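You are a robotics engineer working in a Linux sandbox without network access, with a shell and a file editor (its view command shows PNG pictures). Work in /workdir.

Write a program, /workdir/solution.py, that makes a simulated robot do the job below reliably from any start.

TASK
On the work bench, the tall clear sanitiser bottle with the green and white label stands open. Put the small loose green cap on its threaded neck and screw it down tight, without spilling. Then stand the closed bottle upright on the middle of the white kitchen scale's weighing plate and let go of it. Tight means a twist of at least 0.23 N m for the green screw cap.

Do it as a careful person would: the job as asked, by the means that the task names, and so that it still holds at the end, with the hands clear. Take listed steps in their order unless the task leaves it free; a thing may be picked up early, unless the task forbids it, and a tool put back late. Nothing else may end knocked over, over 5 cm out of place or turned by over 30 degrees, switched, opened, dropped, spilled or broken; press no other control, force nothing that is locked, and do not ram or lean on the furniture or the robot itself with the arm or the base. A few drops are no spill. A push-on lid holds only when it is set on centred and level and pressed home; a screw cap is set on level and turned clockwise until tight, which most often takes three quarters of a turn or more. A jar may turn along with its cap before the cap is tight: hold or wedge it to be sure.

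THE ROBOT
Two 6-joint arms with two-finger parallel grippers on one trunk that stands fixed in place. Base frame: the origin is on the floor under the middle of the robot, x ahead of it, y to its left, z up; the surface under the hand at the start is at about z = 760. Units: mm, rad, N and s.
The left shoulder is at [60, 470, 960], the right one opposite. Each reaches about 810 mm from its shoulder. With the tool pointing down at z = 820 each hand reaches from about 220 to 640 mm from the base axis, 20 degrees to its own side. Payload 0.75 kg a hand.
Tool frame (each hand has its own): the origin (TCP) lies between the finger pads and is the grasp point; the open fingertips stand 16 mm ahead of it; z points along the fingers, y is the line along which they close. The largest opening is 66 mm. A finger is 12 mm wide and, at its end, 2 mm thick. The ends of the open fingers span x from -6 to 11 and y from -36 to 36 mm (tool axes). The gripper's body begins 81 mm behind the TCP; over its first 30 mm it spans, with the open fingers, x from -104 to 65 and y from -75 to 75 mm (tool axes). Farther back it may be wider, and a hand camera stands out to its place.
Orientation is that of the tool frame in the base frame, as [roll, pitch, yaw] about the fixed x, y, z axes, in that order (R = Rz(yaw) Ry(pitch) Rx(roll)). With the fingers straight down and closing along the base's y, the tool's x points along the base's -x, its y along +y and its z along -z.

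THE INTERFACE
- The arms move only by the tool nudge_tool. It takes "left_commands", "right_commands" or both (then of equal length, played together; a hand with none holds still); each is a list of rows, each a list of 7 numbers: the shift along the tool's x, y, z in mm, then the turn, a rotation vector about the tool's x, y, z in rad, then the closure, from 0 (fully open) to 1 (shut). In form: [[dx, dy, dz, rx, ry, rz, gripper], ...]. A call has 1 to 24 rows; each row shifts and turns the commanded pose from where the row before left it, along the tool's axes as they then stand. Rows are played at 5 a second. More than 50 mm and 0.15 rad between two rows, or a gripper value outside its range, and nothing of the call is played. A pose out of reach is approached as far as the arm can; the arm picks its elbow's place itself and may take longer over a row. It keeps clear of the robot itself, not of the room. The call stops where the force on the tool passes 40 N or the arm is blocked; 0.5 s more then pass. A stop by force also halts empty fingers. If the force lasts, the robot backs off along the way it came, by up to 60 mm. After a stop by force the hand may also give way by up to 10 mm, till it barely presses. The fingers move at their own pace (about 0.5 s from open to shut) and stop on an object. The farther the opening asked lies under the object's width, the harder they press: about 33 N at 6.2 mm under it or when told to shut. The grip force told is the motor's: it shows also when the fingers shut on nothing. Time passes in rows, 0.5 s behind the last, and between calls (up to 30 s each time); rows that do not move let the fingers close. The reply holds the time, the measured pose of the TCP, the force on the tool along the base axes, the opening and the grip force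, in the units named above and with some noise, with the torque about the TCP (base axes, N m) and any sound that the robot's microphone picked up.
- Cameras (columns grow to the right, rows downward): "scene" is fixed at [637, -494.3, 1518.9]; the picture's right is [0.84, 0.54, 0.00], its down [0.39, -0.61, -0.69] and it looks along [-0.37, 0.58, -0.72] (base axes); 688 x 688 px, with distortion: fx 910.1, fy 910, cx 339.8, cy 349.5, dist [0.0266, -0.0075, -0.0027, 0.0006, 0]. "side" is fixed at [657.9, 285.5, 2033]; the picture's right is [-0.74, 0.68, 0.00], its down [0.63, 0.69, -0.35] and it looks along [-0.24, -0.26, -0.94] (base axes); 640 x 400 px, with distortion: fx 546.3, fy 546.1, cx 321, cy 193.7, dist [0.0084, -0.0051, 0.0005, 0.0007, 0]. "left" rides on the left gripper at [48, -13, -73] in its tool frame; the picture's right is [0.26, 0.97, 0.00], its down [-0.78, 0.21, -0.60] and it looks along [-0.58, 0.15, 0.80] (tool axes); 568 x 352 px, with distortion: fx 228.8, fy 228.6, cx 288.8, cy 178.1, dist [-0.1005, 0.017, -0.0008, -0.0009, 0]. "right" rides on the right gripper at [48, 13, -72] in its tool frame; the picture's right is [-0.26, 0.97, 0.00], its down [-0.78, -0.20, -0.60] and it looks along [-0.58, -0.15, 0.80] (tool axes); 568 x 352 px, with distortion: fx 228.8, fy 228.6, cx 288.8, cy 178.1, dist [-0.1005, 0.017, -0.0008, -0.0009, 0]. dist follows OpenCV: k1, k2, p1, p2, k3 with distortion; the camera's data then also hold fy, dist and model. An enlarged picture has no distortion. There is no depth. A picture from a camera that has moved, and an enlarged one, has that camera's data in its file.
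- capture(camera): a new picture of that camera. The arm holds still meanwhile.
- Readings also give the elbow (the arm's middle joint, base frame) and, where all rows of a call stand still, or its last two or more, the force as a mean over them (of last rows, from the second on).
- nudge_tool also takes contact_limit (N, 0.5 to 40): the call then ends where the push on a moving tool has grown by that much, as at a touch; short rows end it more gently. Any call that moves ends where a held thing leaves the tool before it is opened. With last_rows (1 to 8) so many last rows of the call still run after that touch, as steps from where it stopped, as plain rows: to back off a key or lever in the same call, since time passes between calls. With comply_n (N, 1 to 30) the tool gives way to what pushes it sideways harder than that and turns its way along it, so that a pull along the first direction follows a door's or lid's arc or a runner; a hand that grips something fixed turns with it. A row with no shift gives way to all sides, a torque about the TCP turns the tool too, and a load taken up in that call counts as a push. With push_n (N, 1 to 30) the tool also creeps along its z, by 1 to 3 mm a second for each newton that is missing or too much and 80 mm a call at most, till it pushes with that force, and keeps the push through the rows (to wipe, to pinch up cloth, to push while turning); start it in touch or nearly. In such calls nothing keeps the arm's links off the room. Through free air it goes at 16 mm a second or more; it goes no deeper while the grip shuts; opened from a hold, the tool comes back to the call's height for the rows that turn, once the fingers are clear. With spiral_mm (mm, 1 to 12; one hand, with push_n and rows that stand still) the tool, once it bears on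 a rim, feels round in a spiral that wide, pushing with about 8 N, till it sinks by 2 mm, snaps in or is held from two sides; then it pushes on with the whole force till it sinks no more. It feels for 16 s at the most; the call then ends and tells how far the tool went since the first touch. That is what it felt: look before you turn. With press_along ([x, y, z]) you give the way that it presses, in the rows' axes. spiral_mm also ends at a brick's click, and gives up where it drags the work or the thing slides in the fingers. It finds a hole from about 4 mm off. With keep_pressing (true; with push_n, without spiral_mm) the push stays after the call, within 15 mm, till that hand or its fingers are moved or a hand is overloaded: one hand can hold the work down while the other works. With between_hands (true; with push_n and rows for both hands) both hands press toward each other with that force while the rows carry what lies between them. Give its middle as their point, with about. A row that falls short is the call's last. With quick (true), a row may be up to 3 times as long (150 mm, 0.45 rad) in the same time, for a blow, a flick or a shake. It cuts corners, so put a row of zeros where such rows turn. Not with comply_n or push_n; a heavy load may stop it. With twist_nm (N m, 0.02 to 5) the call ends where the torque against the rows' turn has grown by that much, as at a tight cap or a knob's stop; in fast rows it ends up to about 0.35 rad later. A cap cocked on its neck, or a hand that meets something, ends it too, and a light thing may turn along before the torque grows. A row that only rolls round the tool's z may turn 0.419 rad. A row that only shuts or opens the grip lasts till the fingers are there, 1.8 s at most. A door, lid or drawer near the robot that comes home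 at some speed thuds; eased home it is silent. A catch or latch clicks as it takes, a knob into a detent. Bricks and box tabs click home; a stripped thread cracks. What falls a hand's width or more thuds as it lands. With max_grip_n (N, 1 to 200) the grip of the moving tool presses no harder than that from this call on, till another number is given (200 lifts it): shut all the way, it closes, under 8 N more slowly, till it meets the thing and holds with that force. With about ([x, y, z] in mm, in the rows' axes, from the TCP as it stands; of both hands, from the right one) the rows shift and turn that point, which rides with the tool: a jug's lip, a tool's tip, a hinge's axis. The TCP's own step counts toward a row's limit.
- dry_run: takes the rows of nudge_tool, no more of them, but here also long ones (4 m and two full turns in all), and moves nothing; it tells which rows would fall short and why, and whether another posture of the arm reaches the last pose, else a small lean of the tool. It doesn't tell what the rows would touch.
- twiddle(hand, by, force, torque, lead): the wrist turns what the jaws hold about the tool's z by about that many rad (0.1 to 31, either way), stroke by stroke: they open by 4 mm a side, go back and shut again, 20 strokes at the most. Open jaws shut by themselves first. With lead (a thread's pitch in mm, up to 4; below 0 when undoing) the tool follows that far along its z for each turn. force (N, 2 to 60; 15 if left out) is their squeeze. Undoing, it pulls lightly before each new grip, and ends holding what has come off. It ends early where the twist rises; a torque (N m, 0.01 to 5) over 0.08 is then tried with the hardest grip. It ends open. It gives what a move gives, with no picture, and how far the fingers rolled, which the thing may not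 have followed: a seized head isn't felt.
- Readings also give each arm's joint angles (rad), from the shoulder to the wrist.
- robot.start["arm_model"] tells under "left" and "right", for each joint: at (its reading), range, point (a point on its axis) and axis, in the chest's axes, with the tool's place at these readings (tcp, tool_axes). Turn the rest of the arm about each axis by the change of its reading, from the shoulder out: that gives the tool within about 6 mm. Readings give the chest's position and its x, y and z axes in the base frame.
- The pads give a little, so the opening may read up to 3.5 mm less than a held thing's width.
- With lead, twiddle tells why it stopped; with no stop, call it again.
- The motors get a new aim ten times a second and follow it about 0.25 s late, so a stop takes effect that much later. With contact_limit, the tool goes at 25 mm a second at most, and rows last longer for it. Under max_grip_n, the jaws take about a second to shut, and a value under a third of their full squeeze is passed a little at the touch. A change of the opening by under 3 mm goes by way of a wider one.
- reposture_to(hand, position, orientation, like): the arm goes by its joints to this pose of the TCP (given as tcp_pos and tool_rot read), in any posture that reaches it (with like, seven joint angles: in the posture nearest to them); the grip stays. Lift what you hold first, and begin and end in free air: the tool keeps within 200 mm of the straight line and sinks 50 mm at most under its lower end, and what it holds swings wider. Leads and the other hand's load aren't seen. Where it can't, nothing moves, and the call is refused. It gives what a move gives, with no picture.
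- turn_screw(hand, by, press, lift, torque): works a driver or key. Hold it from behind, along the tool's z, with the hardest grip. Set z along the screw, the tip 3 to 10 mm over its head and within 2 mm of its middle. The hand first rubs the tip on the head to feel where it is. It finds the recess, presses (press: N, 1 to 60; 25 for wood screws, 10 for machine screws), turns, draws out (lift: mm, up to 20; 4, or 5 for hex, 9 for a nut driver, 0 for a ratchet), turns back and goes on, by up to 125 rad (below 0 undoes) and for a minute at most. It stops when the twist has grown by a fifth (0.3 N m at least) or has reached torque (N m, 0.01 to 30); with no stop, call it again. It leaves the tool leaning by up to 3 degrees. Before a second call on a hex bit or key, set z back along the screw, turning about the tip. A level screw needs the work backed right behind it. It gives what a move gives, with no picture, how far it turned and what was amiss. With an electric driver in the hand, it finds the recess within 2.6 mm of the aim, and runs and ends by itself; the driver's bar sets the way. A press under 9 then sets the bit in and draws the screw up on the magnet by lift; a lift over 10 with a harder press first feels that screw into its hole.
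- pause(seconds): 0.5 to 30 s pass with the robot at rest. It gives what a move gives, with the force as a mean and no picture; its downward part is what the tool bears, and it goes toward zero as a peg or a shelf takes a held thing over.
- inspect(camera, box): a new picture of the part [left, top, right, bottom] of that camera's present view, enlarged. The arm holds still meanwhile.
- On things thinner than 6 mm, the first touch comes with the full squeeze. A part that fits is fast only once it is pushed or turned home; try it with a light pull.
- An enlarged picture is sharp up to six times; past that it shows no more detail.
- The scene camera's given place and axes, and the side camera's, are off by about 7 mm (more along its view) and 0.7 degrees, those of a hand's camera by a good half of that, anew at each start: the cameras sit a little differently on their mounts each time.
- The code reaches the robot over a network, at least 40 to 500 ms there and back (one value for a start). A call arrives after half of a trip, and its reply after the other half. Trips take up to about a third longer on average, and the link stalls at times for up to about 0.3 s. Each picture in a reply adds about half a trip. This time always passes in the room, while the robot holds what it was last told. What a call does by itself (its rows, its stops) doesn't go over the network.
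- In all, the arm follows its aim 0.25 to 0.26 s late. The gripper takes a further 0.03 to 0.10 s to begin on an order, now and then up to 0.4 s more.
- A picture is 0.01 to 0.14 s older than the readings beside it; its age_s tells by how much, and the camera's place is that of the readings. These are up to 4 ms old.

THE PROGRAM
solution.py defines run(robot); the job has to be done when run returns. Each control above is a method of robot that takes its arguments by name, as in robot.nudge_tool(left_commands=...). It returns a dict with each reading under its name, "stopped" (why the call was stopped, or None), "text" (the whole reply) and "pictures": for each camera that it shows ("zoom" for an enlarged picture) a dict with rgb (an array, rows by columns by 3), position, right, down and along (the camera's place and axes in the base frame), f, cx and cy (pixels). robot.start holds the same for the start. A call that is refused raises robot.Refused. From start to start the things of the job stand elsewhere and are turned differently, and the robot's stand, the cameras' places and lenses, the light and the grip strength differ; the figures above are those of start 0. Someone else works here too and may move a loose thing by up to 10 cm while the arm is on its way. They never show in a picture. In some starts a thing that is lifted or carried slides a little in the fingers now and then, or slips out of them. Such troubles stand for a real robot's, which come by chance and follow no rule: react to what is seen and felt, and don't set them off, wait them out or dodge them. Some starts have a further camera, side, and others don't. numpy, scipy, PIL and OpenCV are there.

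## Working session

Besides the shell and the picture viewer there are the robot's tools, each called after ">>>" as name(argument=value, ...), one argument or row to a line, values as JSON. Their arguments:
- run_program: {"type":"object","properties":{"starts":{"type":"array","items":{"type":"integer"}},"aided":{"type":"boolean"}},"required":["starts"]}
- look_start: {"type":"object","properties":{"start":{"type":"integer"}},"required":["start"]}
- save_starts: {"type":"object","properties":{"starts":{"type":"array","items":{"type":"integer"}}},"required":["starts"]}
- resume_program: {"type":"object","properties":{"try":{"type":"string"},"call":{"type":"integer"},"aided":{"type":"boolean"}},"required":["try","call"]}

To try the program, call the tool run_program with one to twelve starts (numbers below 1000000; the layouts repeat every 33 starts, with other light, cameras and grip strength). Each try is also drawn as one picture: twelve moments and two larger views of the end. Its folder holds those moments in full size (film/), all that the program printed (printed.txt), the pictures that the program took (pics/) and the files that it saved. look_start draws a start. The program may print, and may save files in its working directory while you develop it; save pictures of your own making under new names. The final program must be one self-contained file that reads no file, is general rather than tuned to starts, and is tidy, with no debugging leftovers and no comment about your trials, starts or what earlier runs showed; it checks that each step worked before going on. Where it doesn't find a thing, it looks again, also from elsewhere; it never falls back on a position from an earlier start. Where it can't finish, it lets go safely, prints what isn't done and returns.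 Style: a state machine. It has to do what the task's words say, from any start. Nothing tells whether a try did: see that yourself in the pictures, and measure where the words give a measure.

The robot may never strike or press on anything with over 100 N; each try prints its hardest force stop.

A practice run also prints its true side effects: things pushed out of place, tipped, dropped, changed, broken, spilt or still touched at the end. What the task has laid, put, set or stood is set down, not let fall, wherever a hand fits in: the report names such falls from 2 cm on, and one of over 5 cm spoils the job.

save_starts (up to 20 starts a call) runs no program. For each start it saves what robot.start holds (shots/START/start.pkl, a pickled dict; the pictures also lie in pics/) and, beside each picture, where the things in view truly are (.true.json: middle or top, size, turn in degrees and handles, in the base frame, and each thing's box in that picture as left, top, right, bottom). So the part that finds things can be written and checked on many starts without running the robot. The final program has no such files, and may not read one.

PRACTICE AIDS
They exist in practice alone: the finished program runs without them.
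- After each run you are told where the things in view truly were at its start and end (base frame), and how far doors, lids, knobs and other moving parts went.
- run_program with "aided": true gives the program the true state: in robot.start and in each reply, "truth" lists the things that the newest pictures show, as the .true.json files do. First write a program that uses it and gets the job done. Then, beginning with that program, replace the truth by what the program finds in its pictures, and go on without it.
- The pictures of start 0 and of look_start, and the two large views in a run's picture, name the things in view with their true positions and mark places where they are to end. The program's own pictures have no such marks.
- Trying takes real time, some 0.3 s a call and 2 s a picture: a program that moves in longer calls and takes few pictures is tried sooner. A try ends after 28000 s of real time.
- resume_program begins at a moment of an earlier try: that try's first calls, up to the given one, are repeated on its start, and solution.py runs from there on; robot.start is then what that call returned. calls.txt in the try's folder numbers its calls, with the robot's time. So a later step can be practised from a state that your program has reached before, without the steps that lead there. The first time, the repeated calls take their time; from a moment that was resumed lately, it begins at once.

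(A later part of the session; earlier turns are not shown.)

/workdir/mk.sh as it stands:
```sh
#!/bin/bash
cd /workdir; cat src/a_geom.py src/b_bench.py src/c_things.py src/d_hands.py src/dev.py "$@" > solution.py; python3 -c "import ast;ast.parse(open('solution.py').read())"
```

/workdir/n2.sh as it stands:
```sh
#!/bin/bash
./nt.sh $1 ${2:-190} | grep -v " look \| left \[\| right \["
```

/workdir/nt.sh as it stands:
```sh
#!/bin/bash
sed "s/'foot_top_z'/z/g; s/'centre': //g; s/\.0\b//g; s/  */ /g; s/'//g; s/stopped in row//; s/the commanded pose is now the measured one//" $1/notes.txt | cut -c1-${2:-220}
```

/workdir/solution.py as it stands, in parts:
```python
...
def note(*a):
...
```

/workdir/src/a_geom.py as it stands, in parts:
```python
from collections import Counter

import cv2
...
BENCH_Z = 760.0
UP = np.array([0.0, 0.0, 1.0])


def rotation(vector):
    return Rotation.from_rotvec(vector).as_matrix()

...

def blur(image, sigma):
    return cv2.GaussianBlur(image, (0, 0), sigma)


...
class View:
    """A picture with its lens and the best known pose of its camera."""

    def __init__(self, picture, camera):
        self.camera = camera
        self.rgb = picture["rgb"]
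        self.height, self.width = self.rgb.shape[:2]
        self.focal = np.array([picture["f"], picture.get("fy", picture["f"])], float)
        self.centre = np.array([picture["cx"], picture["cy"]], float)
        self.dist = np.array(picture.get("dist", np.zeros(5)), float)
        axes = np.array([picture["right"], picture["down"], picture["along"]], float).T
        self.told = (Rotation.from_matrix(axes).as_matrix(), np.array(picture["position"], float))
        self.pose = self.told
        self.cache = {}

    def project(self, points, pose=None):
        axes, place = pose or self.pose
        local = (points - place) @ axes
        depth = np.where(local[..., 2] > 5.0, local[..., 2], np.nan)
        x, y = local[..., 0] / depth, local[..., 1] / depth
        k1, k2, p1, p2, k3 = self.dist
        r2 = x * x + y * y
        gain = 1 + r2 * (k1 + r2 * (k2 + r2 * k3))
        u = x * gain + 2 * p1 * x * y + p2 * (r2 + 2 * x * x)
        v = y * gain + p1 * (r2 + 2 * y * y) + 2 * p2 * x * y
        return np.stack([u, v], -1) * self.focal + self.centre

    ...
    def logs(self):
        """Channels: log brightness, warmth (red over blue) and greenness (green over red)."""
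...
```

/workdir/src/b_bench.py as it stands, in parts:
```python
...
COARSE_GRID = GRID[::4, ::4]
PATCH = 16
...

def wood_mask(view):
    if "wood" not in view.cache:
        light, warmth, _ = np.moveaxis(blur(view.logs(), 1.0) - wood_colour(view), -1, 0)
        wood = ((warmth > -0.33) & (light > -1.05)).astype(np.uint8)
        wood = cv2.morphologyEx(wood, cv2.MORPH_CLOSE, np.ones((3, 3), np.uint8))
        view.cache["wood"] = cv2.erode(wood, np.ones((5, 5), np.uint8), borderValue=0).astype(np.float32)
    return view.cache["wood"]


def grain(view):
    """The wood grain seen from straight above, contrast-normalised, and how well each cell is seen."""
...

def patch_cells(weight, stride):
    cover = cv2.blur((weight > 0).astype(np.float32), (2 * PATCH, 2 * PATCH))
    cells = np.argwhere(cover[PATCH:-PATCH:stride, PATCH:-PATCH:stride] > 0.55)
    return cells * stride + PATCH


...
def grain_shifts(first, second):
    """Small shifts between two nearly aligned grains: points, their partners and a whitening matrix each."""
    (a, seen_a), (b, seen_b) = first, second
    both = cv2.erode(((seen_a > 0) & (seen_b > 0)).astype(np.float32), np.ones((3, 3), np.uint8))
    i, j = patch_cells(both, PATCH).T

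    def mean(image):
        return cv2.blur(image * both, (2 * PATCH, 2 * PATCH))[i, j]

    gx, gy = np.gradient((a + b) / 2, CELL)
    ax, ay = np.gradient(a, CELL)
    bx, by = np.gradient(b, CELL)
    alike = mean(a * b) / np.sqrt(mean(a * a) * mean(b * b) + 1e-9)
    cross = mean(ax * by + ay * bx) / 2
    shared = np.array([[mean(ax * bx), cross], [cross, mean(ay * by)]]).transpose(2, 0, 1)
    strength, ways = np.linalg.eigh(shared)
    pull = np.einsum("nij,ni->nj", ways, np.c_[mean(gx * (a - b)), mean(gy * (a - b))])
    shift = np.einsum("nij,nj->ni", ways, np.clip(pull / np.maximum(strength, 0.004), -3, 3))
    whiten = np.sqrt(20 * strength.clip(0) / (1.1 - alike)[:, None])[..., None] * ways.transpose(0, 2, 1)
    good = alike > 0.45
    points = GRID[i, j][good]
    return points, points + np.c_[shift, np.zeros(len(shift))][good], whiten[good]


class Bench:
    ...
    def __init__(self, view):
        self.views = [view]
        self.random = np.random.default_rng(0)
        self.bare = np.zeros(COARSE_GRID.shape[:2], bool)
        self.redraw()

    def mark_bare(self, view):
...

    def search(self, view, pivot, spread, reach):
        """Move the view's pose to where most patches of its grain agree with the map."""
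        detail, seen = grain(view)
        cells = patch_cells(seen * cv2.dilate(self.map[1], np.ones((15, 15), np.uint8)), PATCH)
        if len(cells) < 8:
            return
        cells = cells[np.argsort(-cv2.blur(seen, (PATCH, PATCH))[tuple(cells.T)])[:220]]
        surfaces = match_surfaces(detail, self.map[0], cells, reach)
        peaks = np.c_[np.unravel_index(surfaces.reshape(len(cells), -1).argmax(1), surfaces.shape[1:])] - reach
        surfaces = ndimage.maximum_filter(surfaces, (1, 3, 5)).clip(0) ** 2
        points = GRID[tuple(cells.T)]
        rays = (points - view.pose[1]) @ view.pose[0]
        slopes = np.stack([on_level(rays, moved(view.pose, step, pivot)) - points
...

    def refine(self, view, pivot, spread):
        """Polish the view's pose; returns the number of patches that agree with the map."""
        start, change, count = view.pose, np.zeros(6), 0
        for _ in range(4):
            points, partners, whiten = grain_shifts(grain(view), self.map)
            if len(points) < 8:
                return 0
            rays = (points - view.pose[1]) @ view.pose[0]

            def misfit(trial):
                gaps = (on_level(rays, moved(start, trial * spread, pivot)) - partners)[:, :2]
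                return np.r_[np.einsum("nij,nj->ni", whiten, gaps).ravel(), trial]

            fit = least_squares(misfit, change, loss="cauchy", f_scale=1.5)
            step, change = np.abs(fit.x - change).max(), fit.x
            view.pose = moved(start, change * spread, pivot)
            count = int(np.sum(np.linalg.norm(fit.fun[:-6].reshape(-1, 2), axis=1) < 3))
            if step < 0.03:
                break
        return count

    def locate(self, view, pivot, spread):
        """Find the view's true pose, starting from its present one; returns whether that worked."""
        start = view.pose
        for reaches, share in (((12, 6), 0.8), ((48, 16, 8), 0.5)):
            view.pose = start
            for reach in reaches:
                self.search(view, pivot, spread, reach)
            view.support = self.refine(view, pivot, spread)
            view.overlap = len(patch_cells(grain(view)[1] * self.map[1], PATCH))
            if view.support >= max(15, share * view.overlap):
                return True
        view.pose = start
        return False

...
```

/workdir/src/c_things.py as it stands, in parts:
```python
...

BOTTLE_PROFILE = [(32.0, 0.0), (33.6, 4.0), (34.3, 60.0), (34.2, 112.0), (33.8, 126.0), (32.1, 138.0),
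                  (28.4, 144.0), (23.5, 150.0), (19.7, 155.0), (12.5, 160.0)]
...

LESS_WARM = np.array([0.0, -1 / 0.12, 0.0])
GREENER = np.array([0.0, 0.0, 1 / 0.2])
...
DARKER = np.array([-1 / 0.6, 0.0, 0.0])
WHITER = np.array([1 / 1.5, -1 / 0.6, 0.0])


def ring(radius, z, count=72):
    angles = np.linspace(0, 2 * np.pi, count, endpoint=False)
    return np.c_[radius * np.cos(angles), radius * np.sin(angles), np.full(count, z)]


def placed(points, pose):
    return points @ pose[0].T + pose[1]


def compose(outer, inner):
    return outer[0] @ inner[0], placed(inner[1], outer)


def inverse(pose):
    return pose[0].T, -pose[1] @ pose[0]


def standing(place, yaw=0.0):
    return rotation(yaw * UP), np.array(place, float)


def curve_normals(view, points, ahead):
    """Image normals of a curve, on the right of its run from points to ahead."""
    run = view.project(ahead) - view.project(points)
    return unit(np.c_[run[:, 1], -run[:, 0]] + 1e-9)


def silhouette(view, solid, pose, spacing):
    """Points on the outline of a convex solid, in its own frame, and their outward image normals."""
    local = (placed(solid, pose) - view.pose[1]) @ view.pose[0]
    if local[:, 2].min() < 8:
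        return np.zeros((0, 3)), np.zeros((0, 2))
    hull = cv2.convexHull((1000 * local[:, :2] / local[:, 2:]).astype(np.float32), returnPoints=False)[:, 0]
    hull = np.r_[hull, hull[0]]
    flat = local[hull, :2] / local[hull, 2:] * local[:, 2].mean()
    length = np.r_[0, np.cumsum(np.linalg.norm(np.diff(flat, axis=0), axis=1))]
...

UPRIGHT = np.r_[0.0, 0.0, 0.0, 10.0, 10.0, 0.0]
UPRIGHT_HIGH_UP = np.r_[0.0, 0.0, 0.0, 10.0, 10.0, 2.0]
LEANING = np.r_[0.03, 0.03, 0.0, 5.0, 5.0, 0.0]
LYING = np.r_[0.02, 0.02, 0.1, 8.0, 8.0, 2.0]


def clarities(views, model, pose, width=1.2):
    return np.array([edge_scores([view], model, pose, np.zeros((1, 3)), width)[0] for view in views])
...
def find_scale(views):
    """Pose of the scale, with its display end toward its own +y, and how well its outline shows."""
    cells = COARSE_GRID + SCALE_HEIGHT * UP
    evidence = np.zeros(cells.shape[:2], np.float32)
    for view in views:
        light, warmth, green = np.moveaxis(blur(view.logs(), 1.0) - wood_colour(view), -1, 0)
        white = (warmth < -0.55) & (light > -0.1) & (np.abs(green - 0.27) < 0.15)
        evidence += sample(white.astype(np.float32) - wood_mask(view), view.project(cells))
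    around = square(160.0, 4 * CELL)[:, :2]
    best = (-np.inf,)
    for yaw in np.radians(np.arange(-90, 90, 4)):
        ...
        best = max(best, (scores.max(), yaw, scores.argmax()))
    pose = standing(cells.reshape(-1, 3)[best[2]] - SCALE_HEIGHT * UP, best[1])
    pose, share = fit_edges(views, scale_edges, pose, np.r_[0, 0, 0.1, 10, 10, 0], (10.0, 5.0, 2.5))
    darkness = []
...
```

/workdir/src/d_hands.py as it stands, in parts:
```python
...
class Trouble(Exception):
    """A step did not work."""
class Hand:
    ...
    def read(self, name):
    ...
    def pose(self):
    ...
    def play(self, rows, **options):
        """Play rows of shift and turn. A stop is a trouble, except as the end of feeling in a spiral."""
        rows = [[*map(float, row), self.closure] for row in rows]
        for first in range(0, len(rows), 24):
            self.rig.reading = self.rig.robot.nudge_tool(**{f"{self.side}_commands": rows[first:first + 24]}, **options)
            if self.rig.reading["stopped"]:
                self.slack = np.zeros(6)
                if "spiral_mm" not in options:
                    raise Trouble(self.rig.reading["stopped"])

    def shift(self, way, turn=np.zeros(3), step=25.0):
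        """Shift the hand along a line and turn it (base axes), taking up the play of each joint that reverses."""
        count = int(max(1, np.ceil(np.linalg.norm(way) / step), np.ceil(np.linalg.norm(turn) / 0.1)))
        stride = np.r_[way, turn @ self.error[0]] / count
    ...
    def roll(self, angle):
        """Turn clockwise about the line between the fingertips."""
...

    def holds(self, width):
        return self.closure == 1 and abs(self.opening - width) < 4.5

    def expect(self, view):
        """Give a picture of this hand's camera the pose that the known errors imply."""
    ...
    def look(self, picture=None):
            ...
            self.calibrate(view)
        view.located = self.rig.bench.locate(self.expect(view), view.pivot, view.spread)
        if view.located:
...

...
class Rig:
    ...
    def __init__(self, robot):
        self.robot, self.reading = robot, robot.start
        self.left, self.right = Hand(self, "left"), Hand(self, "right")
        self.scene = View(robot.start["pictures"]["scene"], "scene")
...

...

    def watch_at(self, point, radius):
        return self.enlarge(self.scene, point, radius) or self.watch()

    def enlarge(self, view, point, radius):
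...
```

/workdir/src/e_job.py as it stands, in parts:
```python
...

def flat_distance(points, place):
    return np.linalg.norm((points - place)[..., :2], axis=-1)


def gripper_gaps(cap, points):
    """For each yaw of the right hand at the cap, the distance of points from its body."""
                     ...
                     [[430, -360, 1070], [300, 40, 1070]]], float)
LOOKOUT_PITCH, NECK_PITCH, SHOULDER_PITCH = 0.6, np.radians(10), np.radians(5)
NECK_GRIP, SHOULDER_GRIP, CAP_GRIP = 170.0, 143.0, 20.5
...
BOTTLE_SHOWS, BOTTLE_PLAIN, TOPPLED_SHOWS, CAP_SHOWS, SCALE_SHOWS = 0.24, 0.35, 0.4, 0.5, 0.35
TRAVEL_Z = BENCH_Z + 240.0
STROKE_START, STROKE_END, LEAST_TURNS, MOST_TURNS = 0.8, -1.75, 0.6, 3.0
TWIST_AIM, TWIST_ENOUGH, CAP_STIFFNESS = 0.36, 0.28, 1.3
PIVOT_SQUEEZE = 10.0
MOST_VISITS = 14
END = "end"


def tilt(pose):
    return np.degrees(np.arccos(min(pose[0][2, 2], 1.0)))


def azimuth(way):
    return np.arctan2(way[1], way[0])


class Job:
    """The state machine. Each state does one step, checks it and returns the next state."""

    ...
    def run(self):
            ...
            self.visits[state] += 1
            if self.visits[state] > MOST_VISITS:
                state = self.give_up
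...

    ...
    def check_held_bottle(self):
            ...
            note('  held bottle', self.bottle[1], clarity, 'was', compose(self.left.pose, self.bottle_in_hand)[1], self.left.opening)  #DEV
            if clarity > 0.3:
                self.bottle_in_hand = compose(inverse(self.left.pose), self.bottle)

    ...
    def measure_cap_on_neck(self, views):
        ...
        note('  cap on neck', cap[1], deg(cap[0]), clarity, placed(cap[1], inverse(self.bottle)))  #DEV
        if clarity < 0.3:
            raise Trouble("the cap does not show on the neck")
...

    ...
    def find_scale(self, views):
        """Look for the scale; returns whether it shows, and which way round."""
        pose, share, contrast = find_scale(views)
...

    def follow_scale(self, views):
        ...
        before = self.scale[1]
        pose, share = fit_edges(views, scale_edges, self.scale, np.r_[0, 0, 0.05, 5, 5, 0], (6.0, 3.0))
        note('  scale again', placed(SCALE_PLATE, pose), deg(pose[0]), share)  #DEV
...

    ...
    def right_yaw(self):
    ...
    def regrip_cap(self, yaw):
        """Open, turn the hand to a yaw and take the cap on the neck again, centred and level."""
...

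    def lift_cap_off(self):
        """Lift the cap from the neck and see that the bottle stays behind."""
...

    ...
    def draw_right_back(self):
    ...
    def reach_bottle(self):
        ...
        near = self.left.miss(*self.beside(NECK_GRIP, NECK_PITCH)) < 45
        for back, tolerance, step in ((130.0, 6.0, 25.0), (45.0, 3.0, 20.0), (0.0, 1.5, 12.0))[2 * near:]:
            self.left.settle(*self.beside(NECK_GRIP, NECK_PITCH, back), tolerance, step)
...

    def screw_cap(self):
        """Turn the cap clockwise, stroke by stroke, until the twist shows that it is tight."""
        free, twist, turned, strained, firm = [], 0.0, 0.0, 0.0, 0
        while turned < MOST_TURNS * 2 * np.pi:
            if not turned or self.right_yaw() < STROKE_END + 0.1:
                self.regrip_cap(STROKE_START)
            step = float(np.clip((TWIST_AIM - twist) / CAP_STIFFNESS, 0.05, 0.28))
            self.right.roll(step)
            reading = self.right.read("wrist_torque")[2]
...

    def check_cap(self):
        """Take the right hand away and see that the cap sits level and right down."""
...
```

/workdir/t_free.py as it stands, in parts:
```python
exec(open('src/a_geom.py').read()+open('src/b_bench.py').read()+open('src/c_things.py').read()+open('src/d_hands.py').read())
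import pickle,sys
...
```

```bash
cd /workdir && ./n2.sh runs/021_start84 200 | awk '/^\[131/{f=1} f' | grep "==\|!!\|STOP\|sunk\|spiral\|\] cap \[.* .* .* .* .*$" | grep -v "reach_bottle\|shift_bottle\|hold_bottle" | head -70
```

```text
[131 131s] == check_cap | T [[340, -74, 848], -127, 1, [760, 937]] [[340, -73, 930], 136, 1, [922, 938]]
[135 151s] == take_cap_off | T [[340, -74, 848], -127, 0, [760, 936]] [[339, -74, 930], 137, 0, [922, 938]]
[164 186s] == lift [340.9 -67.8 899.7] [-8.8, -13.4, 0.1] | T [[339, -75, 848], -127, 1, [760, 937]] [[338, -74, 935], -145, 3, [925, 944]]
[167 187s] == lifted [341.2 -73.5 759.7] [340.6 -68.3 899.6] [-1, -0.4, -8.2] | T [[339, -75, 848], -127, 1, [760, 937]] [[338, -74, 946], -145, 3, [937, 956]]
[167 187s] == start_over | T [[339, -75, 848], -127, 1, [760, 937]] [[338, -74, 946], -145, 3, [937, 956]]
[167 187s] == put_cap_back | T [[339, -75, 848], -127, 1, [760, 937]] [[338, -74, 946], -145, 3, [937, 956]]
[186 214s] == survey | T [[339, -76, 848], -127, 0, [760, 936]] [[481, -136, 768], -142, 0, [760, 776]]
[191 220s] cap [ 482.4 -133.9 760. ] 0.86 0.17
[208 238s] == pick_cap | T [[339, -76, 848], -127, 0, [760, 936]] [[481, -136, 768], -142, 0, [760, 776]]
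[211 242s] cap [ 482.9 -134. 760. ] 0.99
[214 244s] cap [ 483. -134.1 760. ] 0.99
[219 248s] cap [ 482.7 -134.2 760. ] 1
[223 251s] cap [ 482.7 -134.3 760. ] 1
[228 254s] == set_cap_on | T [[339, -77, 848], -127, 0, [760, 936]] [[478, -140, 786], -141, 1, [778, 794]]
[252 275s] sunk to 166.93
[252 275s] == screw_cap | T [[339, -77, 848], -127, 0, [760, 937]] [[340, -78, 934], -136, 1, [926, 942]]
[252 275s] == lift [342.6 -69.8 900.1] [-4.7, -6.3, 4.4] | T [[339, -77, 848], -127, 0, [760, 937]] [[340, -78, 934], -136, 1, [926, 942]]
[255 278s] == lifted [341.1 -74.5 759.9] [341.3 -71.6 900.7] [-3, -3, -8.3] | T [[339, -78, 848], -127, 1, [760, 937]] [[340, -79, 944], -136, 0, [936, 952]]
[255 278s] == start_over | T [[339, -78, 848], -127, 1, [760, 937]] [[340, -79, 944], -136, 0, [936, 952]]
[255 278s] == put_cap_back | T [[339, -78, 848], -127, 1, [760, 937]] [[340, -79, 944], -136, 0, [936, 952]]
[276 306s] == survey | T [[339, -78, 848], -127, 0, [760, 936]] [[482, -135, 768], -135, 0, [760, 776]]
[281 310s] !!!! the bottle does not show 
[281 310s] == start_over | T [[339, -78, 848], -127, 0, [760, 936]] [[482, -135, 768], -135, 0, [760, 776]]
[283 315s] == survey | T [[339, -78, 848], -127, 0, [760, 936]] [[482, -135, 768], -135, 0, [760, 776]]
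[288 318s] cap [ 484.1 -132.3 760. ] 0.89 0.14
[308 337s] == pick_cap | T [[341, -78, 848], -127, 0, [760, 936]] [[482, -135, 768], -135, 0, [760, 776]]
[311 341s] cap [ 484.2 -132.4 760. ] 0.99
[314 344s] cap [ 484.2 -132.3 760. ] 0.99
[317 346s] cap [ 484.3 -132.7 760. ] 1
[320 348s] cap [ 484.4 -132.8 760. ] 1
[325 351s] == set_cap_on | T [[341, -78, 848], -127, 1, [760, 937]] [[482, -137, 786], -135, 1, [778, 795]]
[345 370s] == lift [343.7 -73.4 900.6] [-4.4, -4.9, 1.4] | T [[341, -79, 848], -127, 0, [760, 936]] [[343, -80, 939], 158, 6, [929, 949]]
[348 373s] == lifted [342.7 -75.5 759.7] [343.8 -73.1 900.9] [-1.5, -1.1, -8.8] | T [[341, -79, 848], -127, 0, [760, 937]] [[343, -81, 950], 159, 6, [940, 960]]
[348 373s] == start_over | T [[341, -79, 848], -127, 0, [760, 937]] [[343, -81, 950], 159, 6, [940, 960]]
[348 373s] == put_cap_back | T [[341, -79, 848], -127, 0, [760, 937]] [[343, -81, 950], 159, 6, [940, 960]]
[368 401s] == survey | T [[341, -79, 848], -127, 0, [760, 936]] [[482, -135, 768], -116, 0, [760, 776]]
[373 407s] cap [ 484. -132.6 760. ] 0.9 0.18
[390 426s] == pick_cap | T [[340, -78, 848], -127, 0, [760, 937]] [[482, -135, 768], -116, 0, [760, 776]]
[393 430s] cap [ 484.2 -132.2 760. ] 0.99
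[396 432s] cap [ 484.1 -132.3 760. ] 0.99
[399 434s] cap [ 484.2 -132.6 760. ] 1
[405 439s] cap [ 484.2 -132.7 760. ] 0.99
[413 445s] == set_cap_on | T [[340, -77, 849], -127, 0, [760, 937]] [[482, -136, 787], -116, 1, [779, 795]]
[434 464s] sunk to 177.36
[435 470s] STOP nudge_tool  10 (right hand): it sank and bears again, or is held from two sides; 
[435 470s] spiral [1.1, 1.5, -10.3]
[438 470s] sunk to 166.89
[438 470s] == screw_cap | T [[341, -75, 848], -126, 0, [760, 936]] [[341, -75, 934], 162, 0, [926, 942]]
[491 520s] == check_cap | T [[338, -78, 850], -127, 1, [761, 939]] [[339, -76, 931], 165, 1, [923, 940]]
[507 535s] == carry_bottle | T [[338, -78, 848], -127, 0, [760, 936]] [[338, -78, 930], 165, 0, [922, 938]]
[525 556s] == check_place | T [[514, 156, 866], -125, 0, [778, 954]] [[514, 156, 948], 167, 0, [940, 956]]
```

```bash
cd /workdir && cp -r src src_bak1 && python3 - <<'E'
def edit(p,*pairs):
    s=open(p).read()
    for a,b in pairs:
        assert s.count(a)>=1,(p,a)
        s=s.replace(a,b)
    open(p,'w').write(s)

edit('src/a_geom.py',
('from collections import Counter\n','''"""Screw the green cap onto the sanitiser bottle, then stand the bottle on the kitchen scale.

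The arms' readings are off by millimetres and degrees, so each picture is located on a map of the bench's wood
grain, which tells where that hand truly is. The bottle, the cap and the scale are found by fitting their outlines.
The left hand holds and carries the bottle; the right hand fetches the cap and turns it until the twist is there.
`Job` is the state machine: a step that fails its check leads to setting everything down and looking anew.

Units are mm, rad and N. A pose is a pair of axes (the columns of a matrix) and a place.
"""
from collections import Counter
'''),
('''UP = np.array([0.0, 0.0, 1.0])

''','''UP = np.array([0.0, 0.0, 1.0])


# ---------------------------------------------------------------- geometry and cameras
'''),
('''def blur(image, sigma):''','''def placed(points, pose):
    return points @ pose[0].T + pose[1]


def compose(outer, inner):
    return outer[0] @ inner[0], placed(inner[1], outer)


def inverse(pose):
    return pose[0].T, -pose[1] @ pose[0]


def standing(place, yaw=0.0):
    return rotation(yaw * UP), np.array(place, float)


def tilt(pose):
    """Degrees by which a pose leans."""
    return np.degrees(np.arccos(min(pose[0][2, 2], 1.0)))


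def azimuth(way):
    return np.arctan2(way[1], way[0])


def flat_distance(points, place):
    return np.linalg.norm((points - place)[..., :2], axis=-1)


def blur(image, sigma):'''),
('''    """A picture with its lens and the best known pose of its camera."""
''','''    """A picture with its lens and the best known pose of its camera.

    The pose that was told may be off by about `spread`: a turn round `pivot` and a shift.
    """
'''),
('''        self.pose = self.told
        self.cache = {}
''','''        self.pose, self.located = self.told, False
        self.pivot = self.spread = self.tool = None
        self.cache = {}
'''),
('''    def project(self, points, pose=None):
        axes, place = pose or self.pose
''','''    def project(self, points):
        axes, place = self.pose
'''))

edit('src/b_bench.py',
('''    def search(self, view, pivot, spread, reach):''','''    def search(self, view, reach):'''),
('''        detail, seen = grain(view)
        cells = patch_cells(seen *''','''        detail, seen = grain(view)
        pivot, spread = view.pivot, view.spread
        cells = patch_cells(seen *'''),
('def refine(self, view, pivot, spread):','def refine(self, view):'),
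('''        start, change, count = view.pose, np.zeros(6), 0
''','''        start, change, count = view.pose, np.zeros(6), 0
        pivot, spread = view.pivot, view.spread
'''),
('def locate(self, view, pivot, spread):','def locate(self, view):'),
('''                self.search(view, pivot, spread, reach)
            view.support = self.refine(view, pivot, spread)
            view.overlap = len(patch_cells(grain(view)[1] * self.map[1], PATCH))
            if view.support >= max(15, share * view.overlap):
''','''                self.search(view, reach)
            support = self.refine(view)
            overlap = len(patch_cells(grain(view)[1] * self.map[1], PATCH))
            view.support, view.overlap = support, overlap  #DEV
            if support >= max(15, share * overlap):
'''),
('''def wood_mask(view):
''','''def wood_mask(view):
    """1 where the picture shows bare wood, else 0."""
'''),
('''def patch_cells(weight, stride):
    cover = cv2.blur((weight > 0).astype(np.float32), (2 * PATCH, 2 * PATCH))
    cells = np.argwhere(cover[PATCH:-PATCH:stride, PATCH:-PATCH:stride] > 0.55)
    return cells * stride + PATCH
''','''def patch_cells(weight):
    """The middle cells of the patches that are mostly seen."""
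    cover = cv2.blur((weight > 0).astype(np.float32), (2 * PATCH, 2 * PATCH))
    return (np.argwhere(cover[PATCH:-PATCH:PATCH, PATCH:-PATCH:PATCH] > 0.55) + 1) * PATCH
'''),
('patch_cells(both, PATCH)','patch_cells(both)'),
('np.ones((15, 15), np.uint8)), PATCH)','np.ones((15, 15), np.uint8)))'),
('self.map[1], PATCH))','self.map[1]))'),
('''        self.bare = np.zeros(COARSE_GRID.shape[:2], bool)
''','''        self.bare = np.zeros(COARSE_GRID.shape[:2], bool)
        self.grains = self.map = None
'''))

edit('src/c_things.py',
('''def placed(points, pose):
    return points @ pose[0].T + pose[1]


def compose(outer, inner):
    return outer[0] @ inner[0], placed(inner[1], outer)


def inverse(pose):
    return pose[0].T, -pose[1] @ pose[0]


def standing(place, yaw=0.0):
    return rotation(yaw * UP), np.array(place, float)


''',''),
('BOTTLE_PROFILE = [','# Shapes, in each thing\'s own frame; the bottle\'s profile is radius over height.\nBOTTLE_PROFILE = ['),
('LESS_WARM = ','# Colour steps to expect inward across an outline, as weights for the channels of View.logs.\nLESS_WARM = '),
('''UPRIGHT = np.r_[0.0, 0.0, 0.0, 10.0, 10.0, 0.0]
UPRIGHT_HIGH_UP = np.r_[0.0, 0.0, 0.0, 10.0, 10.0, 2.0]
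LEANING = np.r_[0.03, 0.03, 0.0, 5.0, 5.0, 0.0]
LYING = np.r_[0.02, 0.02, 0.1, 8.0, 8.0, 2.0]


''',''),
('''WHITER = np.array([1 / 1.5, -1 / 0.6, 0.0])
''','''WHITER = np.array([1 / 1.5, -1 / 0.6, 0.0])

# How far a fit may turn and shift a thing, about and along the base axes.
UPRIGHT = np.r_[0.0, 0.0, 0.0, 10.0, 10.0, 0.0]
UPRIGHT_HIGH_UP = np.r_[0.0, 0.0, 0.0, 10.0, 10.0, 2.0]
LEANING = np.r_[0.03, 0.03, 0.0, 5.0, 5.0, 0.0]
LYING = np.r_[0.02, 0.02, 0.1, 8.0, 8.0, 2.0]
FLAT = np.r_[0.0, 0.0, 0.05, 5.0, 5.0, 0.0]
'''),
('np.r_[0, 0, 0.1, 10, 10, 0], (10.0','2 * FLAT, (10.0'),
('''    """Pose of the scale, with its display end toward its own +y, and how well its outline shows."""''',
 '''    """Pose of the scale, with its button toward its own +y; how well its outline and that button show."""'''))

edit('src/d_hands.py',
('view.located = self.rig.bench.locate(self.expect(view), view.pivot, view.spread)','view.located = self.rig.bench.locate(self.expect(view))'),
('''        for first in range(0, len(rows), 24):
            self.rig.reading = self.rig.robot.nudge_tool(**{f"{self.side}_commands": rows[first:first + 24]}, **options)
            if self.rig.reading["stopped"]:
                self.slack = np.zeros(6)
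                if "spiral_mm" not in options:
                    raise Trouble(self.rig.reading["stopped"])
''','''        for first in range(0, len(rows), 24):
            options[f"{self.side}_commands"] = rows[first:first + 24]
            self.rig.reading = self.rig.robot.nudge_tool(**options)
            stopped = self.rig.reading["stopped"]
            if stopped:
                self.slack = np.zeros(6)
                if "spiral_mm" not in options:
                    self.rig.knocks += "force" in stopped or "blocked" in stopped
                    raise Trouble(stopped)
'''),
('''        self.robot, self.reading = robot, robot.start
''','''        self.robot, self.reading, self.knocks = robot, robot.start, 0
'''),
('''    def holds(self, width):
''','''    def holds(self, width):
        """Whether the fingers are shut on something of that width."""
'''),
('''    def watch_at(self, point, radius):
''','''    def watch_at(self, point, radius):
        """A new picture of the scene camera, enlarged round a point."""
'''))

s=open('src/e_job.py').read()
a=s.index('    def screw_cap(self):'); b=s.index('    def check_cap(self):')
old=s[a:b]
edit('src/e_job.py',
('''def flat_distance(points, place):
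    return np.linalg.norm((points - place)[..., :2], axis=-1)


''',''),
('''def tilt(pose):
    return np.degrees(np.arccos(min(pose[0][2, 2], 1.0)))


def azimuth(way):
    return np.arctan2(way[1], way[0])


''',''),
(s[s.index('LOOKOUT_PITCH, NECK_PITCH'):s.index('END = "end"')],'''TRAVEL_Z = BENCH_Z + 240.0

# Grips: the dip of the left hand, the height over the thing's foot, and the opening that the thing leaves.
LOOKOUT_PITCH, NECK_PITCH, SHOULDER_PITCH = 0.6, np.radians(10), np.radians(5)
NECK_GRIP, SHOULDER_GRIP, CAP_GRIP = 170.0, 143.0, 20.5
NECK_WIDTH, SHOULDER_WIDTH, CAP_WIDTH = 22.5, 60.5, 29.5
PIVOT_SQUEEZE = 10.0

# The share of its outline that has to show before a thing counts as seen.
BOTTLE_SHOWS, BOTTLE_PLAIN, TOPPLED_SHOWS, SCALE_SHOWS = 0.24, 0.35, 0.4, 0.35
CAP_SHOWS, HALF_HIDDEN_CAP_SHOWS = 0.5, 0.3

# Screwing: the hand's yaw at the ends of a stroke; twists in N m, with a margin over the 0.23 that are asked.
STROKE_START, STROKE_END, LEAST_TURNS, MOST_TURNS = 0.8, -1.75, 0.6, 3.0
TWIST_AIM, TWIST_ENOUGH, TWIST_PER_RAD = 0.36, 0.28, 1.3

MOST_VISITS, MOST_KNOCKS = 24, 3
'''),
('if clarity > 0.3:','if clarity > HALF_HIDDEN_CAP_SHOWS:'),
('if clarity < 0.3:','if clarity < HALF_HIDDEN_CAP_SHOWS:'),
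('np.r_[0, 0, 0.05, 5, 5, 0], (6.0','FLAT, (6.0'),
('if self.visits[state] > MOST_VISITS:','if self.visits[state] > MOST_VISITS or self.rig.knocks > MOST_KNOCKS:'),
(old,'''    def screw_cap(self):
        """Screw the cap down. If it is firm too soon it may be cocked, which a fresh grip sets right."""
        turns = self.turn_until_firm()
        if turns < LEAST_TURNS:
            turns = self.turn_until_firm()
        return self.check_cap if turns < MOST_TURNS else self.take_cap_off

'''),
('''    def lift_cap_off(self):''','''    def turn_until_firm(self):
        """Turn the cap clockwise, stroke by stroke, until the twist has risen; returns the number of turns."""
        free, twist, turned, strained, firm = [], 0.0, 0.0, 0.0, 0
        while turned < MOST_TURNS * 2 * np.pi:
            if not turned or self.right_yaw() < STROKE_END + 0.1:
                self.regrip_cap(STROKE_START)
            step = float(np.clip((TWIST_AIM - twist) / TWIST_PER_RAD, 0.05, 0.28))
            self.right.roll(step)
            reading = self.right.read("wrist_torque")[2]
            friction = np.clip(np.median(free), 0.0, 0.15) if len(free) > 2 else 0.1
            if reading - friction > TWIST_ENOUGH:
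                self.right.play([np.zeros(6)] * 3)
                reading = (reading + self.right.read("wrist_torque")[2]) / 2
            twist, turned = reading - friction, turned + step
            note('  turn', np.degrees(turned).round(), reading, twist, self.right.read('wrist_force'), self.right.opening, self.left.opening)  #DEV
            if twist < TWIST_AIM / 3:
                free.append(reading)
            strained += step * (twist > TWIST_ENOUGH)
            firm = firm + 1 if twist > TWIST_AIM - 0.04 else 0
            if (firm >= 2 and twist > TWIST_AIM) or firm >= 3 or strained > 0.5:
                print(f"The cap is firm at a twist of {twist:.2f} N m, after {np.degrees(turned):.0f} degrees.")
                break
        return turned / (2 * np.pi)

    def lift_cap_off(self):'''),
("(130.0, 6.0, 25.0)","(145.0, 6.0, 25.0)"),
('''        """Look for the scale; returns whether it shows, and which way round."""''','''        """Look for the scale; returns whether it shows and it is clear which way round it lies."""'''))
E
cat > final.sh <<'E'
#!/bin/bash
cd /workdir; cat src/a_geom.py src/b_bench.py src/c_things.py src/d_hands.py src/e_job.py | grep -v '#DEV$' > solution.py
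python3 -c "import ast;ast.parse(open('solution.py').read())"; python3 -m pyflakes solution.py 2>&1 | head; awk 'length>120{print FILENAME": "FNR": "length}' solution.py; wc -l solution.py
E
chmod +x final.sh; ./final.sh; grep -n "note\|keep(\|true_thing\|truth\|deg(" solution.py; grep -n "project(.*,.*pose" solution.py | grep -v "placed(" 
```

```text
python3.13: No module named pyflakes
1401 solution.py
```

```bash
cd /workdir && for r in runs/01[345]*; do python3 - $r <<'E'
import sys,re
L=open(sys.argv[1]+'/notes.txt').read().split('\n')
f=lambda l:[float(x) for x in re.findall(r'-?\d+\.?\d*',l.split('] ',1)[1])]
t=f(L[0]); b=t[:2]; c=t[7:9]
sp=[f(l) for l in L if ' spot ' in l][0]
hb=[f(l) for l in L if 'held bottle' in l]
import math
print(sys.argv[1][5:],'cap-bottle %.0f'%math.dist(b,c),'shift %.0f'%math.dist(b,sp[:2]),'lift',round(hb[0][2]-760),end=' | ')
E
done; echo
```

```text
013_start40 cap-bottle 79 shift 70 lift 31 | 013_start41 cap-bottle 107 shift 83 lift 32 | 013_start43 cap-bottle 229 shift 134 lift 34 | 013_start45 cap-bottle 80 shift 127 lift 34 | 013_start49 cap-bottle 102 shift 174 lift 33 | 013_start53 cap-bottle 96 shift 65 lift 29 | 013_start56 cap-bottle 81 shift 112 lift 36 | 013_start57 cap-bottle 98 shift 58 lift 36 | 013_start60 cap-bottle 161 shift 176 lift 36 | 013_start63 cap-bottle 123 shift 181 lift 35 | 014_start67 cap-bottle 95 shift 93 lift 34 | 014_start68 cap-bottle 174 shift 37 lift 34 | 014_start69 cap-bottle 120 shift 56 lift 31 | 014_start70 cap-bottle 105 shift 50 lift 31 | 014_start71 cap-bottle 142 shift 140 lift 35 | 014_start72 cap-bottle 127 shift 79 lift 38 | 014_start75 cap-bottle 150 shift 56 lift 34 | 014_start77 cap-bottle 144 shift 2 lift 36 | 014_start79 cap-bottle 140 shift 100 lift 33 | 014_start80 cap-bottle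 150 shift 51 lift 33 | 014_start81 cap-bottle 178 shift 69 lift 36 | 014_start83 cap-bottle 116 shift 46 lift 34 | 015_start108 cap-bottle 150 shift 74 lift 33 | 015_start66 cap-bottle 139 shift 46 lift 35 | 015_start84 cap-bottle 141 shift 29 lift 35 | 015_start85 cap-bottle 141 shift 53 lift 37 | 015_start87 cap-bottle 150 shift 1 lift 33 | 015_start88 cap-bottle 138 shift 124 lift 30 | 015_start91 cap-bottle 155 shift 65 lift 37 | 015_start92 cap-bottle 141 shift 52 lift 35 | 015_start94 cap-bottle 178 shift 33 lift 34 | 015_start95 cap-bottle 111 shift 135 lift 38 | 015_start97 cap-bottle 102 shift 114 lift 34 | 015_start98 cap-bottle 171 shift 31 lift 40 | 
```

```bash
cd /workdir && python3 - <<'E'
import glob,re,numpy as np,pickle
for r in sorted(glob.glob('runs/01[345]*')):
    L=open(r+'/notes.txt').read().split('\n')
    f=lambda l:[float(x) for x in re.findall(r'-?\d+\.?\d*',l.split('] ',1)[1])]
    t=f(L[0]); b=np.array(t[:2]); c=np.array(t[7:9])
    sp=np.array([f(l) for l in L if ' spot ' in l][0][:2])
    sc=np.array([f(l) for l in L if '  scale [' in l][0][:2])+[0,18]
    w=np.linspace(b,sp,50)
    be=np.abs(w-sc)-[85,110]
    g=(np.linalg.norm(be.clip(0),axis=1)).min()
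    d=np.linalg.norm(w-c,axis=1)
    if min(d.min()-14.6,g)<55: print(r,'cap gap %.0f (start %.0f) scale gap %.0f'%(d.min()-14.6,d[0]-14.6,g),b,c,sp)
E
```

```text
runs/013_start43 cap gap 155 (start 214) scale gap 53 [378.  65.] [ 480. -140.] [330. -60.]
runs/013_start60 cap gap 122 (start 147) scale gap 54 [467.  17.] [ 430. -140.] [300. -40.]
```

```bash
cd /workdir && cat > src/x_move.py <<'E'
def sabotage(job):
    """Shift what the program believes, as if things had been moved; tighten twice."""
    rng = np.random.default_rng(int(abs(job.rig.reading['left_tcp_pos'][0]) * 10 + abs(job.rig.reading['right_tcp_pos'][1]) * 100))
    def way(lo=0, hi=360, r=(60, 100)):
        a = np.radians(rng.uniform(lo, hi)); return rng.uniform(*r) * np.array([np.cos(a), np.sin(a), 0])
    done = Counter()
    def after(name, act, nth=1):
        f = getattr(job, name)
        def g(*a):
            r = f(*a); done[g] += 1
            if done[g] == nth: r = act(r) or r
            return r
        g.__name__ = name
        setattr(job, name, g)
    def bottle(lo, hi):
        def act(r):
            w = way(lo, hi); note('== MOVE bottle', -w); job.bottle = standing(job.bottle[1] + w)
        return act
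    def cap(r):
        for _ in range(50):
            w = way()
            if flat_distance(job.cap + w, job.bottle[1]) > flat_distance(job.cap, job.bottle[1]) - 10 and (job.cap + w)[0] < job.cap[0] + 10: break
        note('== MOVE cap', -w); job.cap = job.cap + w
    def scale(r):
        w = way(r=(60, 90)); note('== MOVE scale', -w); job.scale = (job.scale[0] @ rotation(0.2 * UP), job.scale[1] + w)
    after('survey', bottle(0, 360))
    after('follow_bottle', bottle(30, 150), 2)
    after('hold_bottle', cap)
    after('check_cap', scale)
    after('screw_cap', lambda r: (job.draw_right_back(), job.screw_cap)[1])
    return job
E
./mk.sh src/e_job.py src/x_move.py
```

```text
(no output)
```

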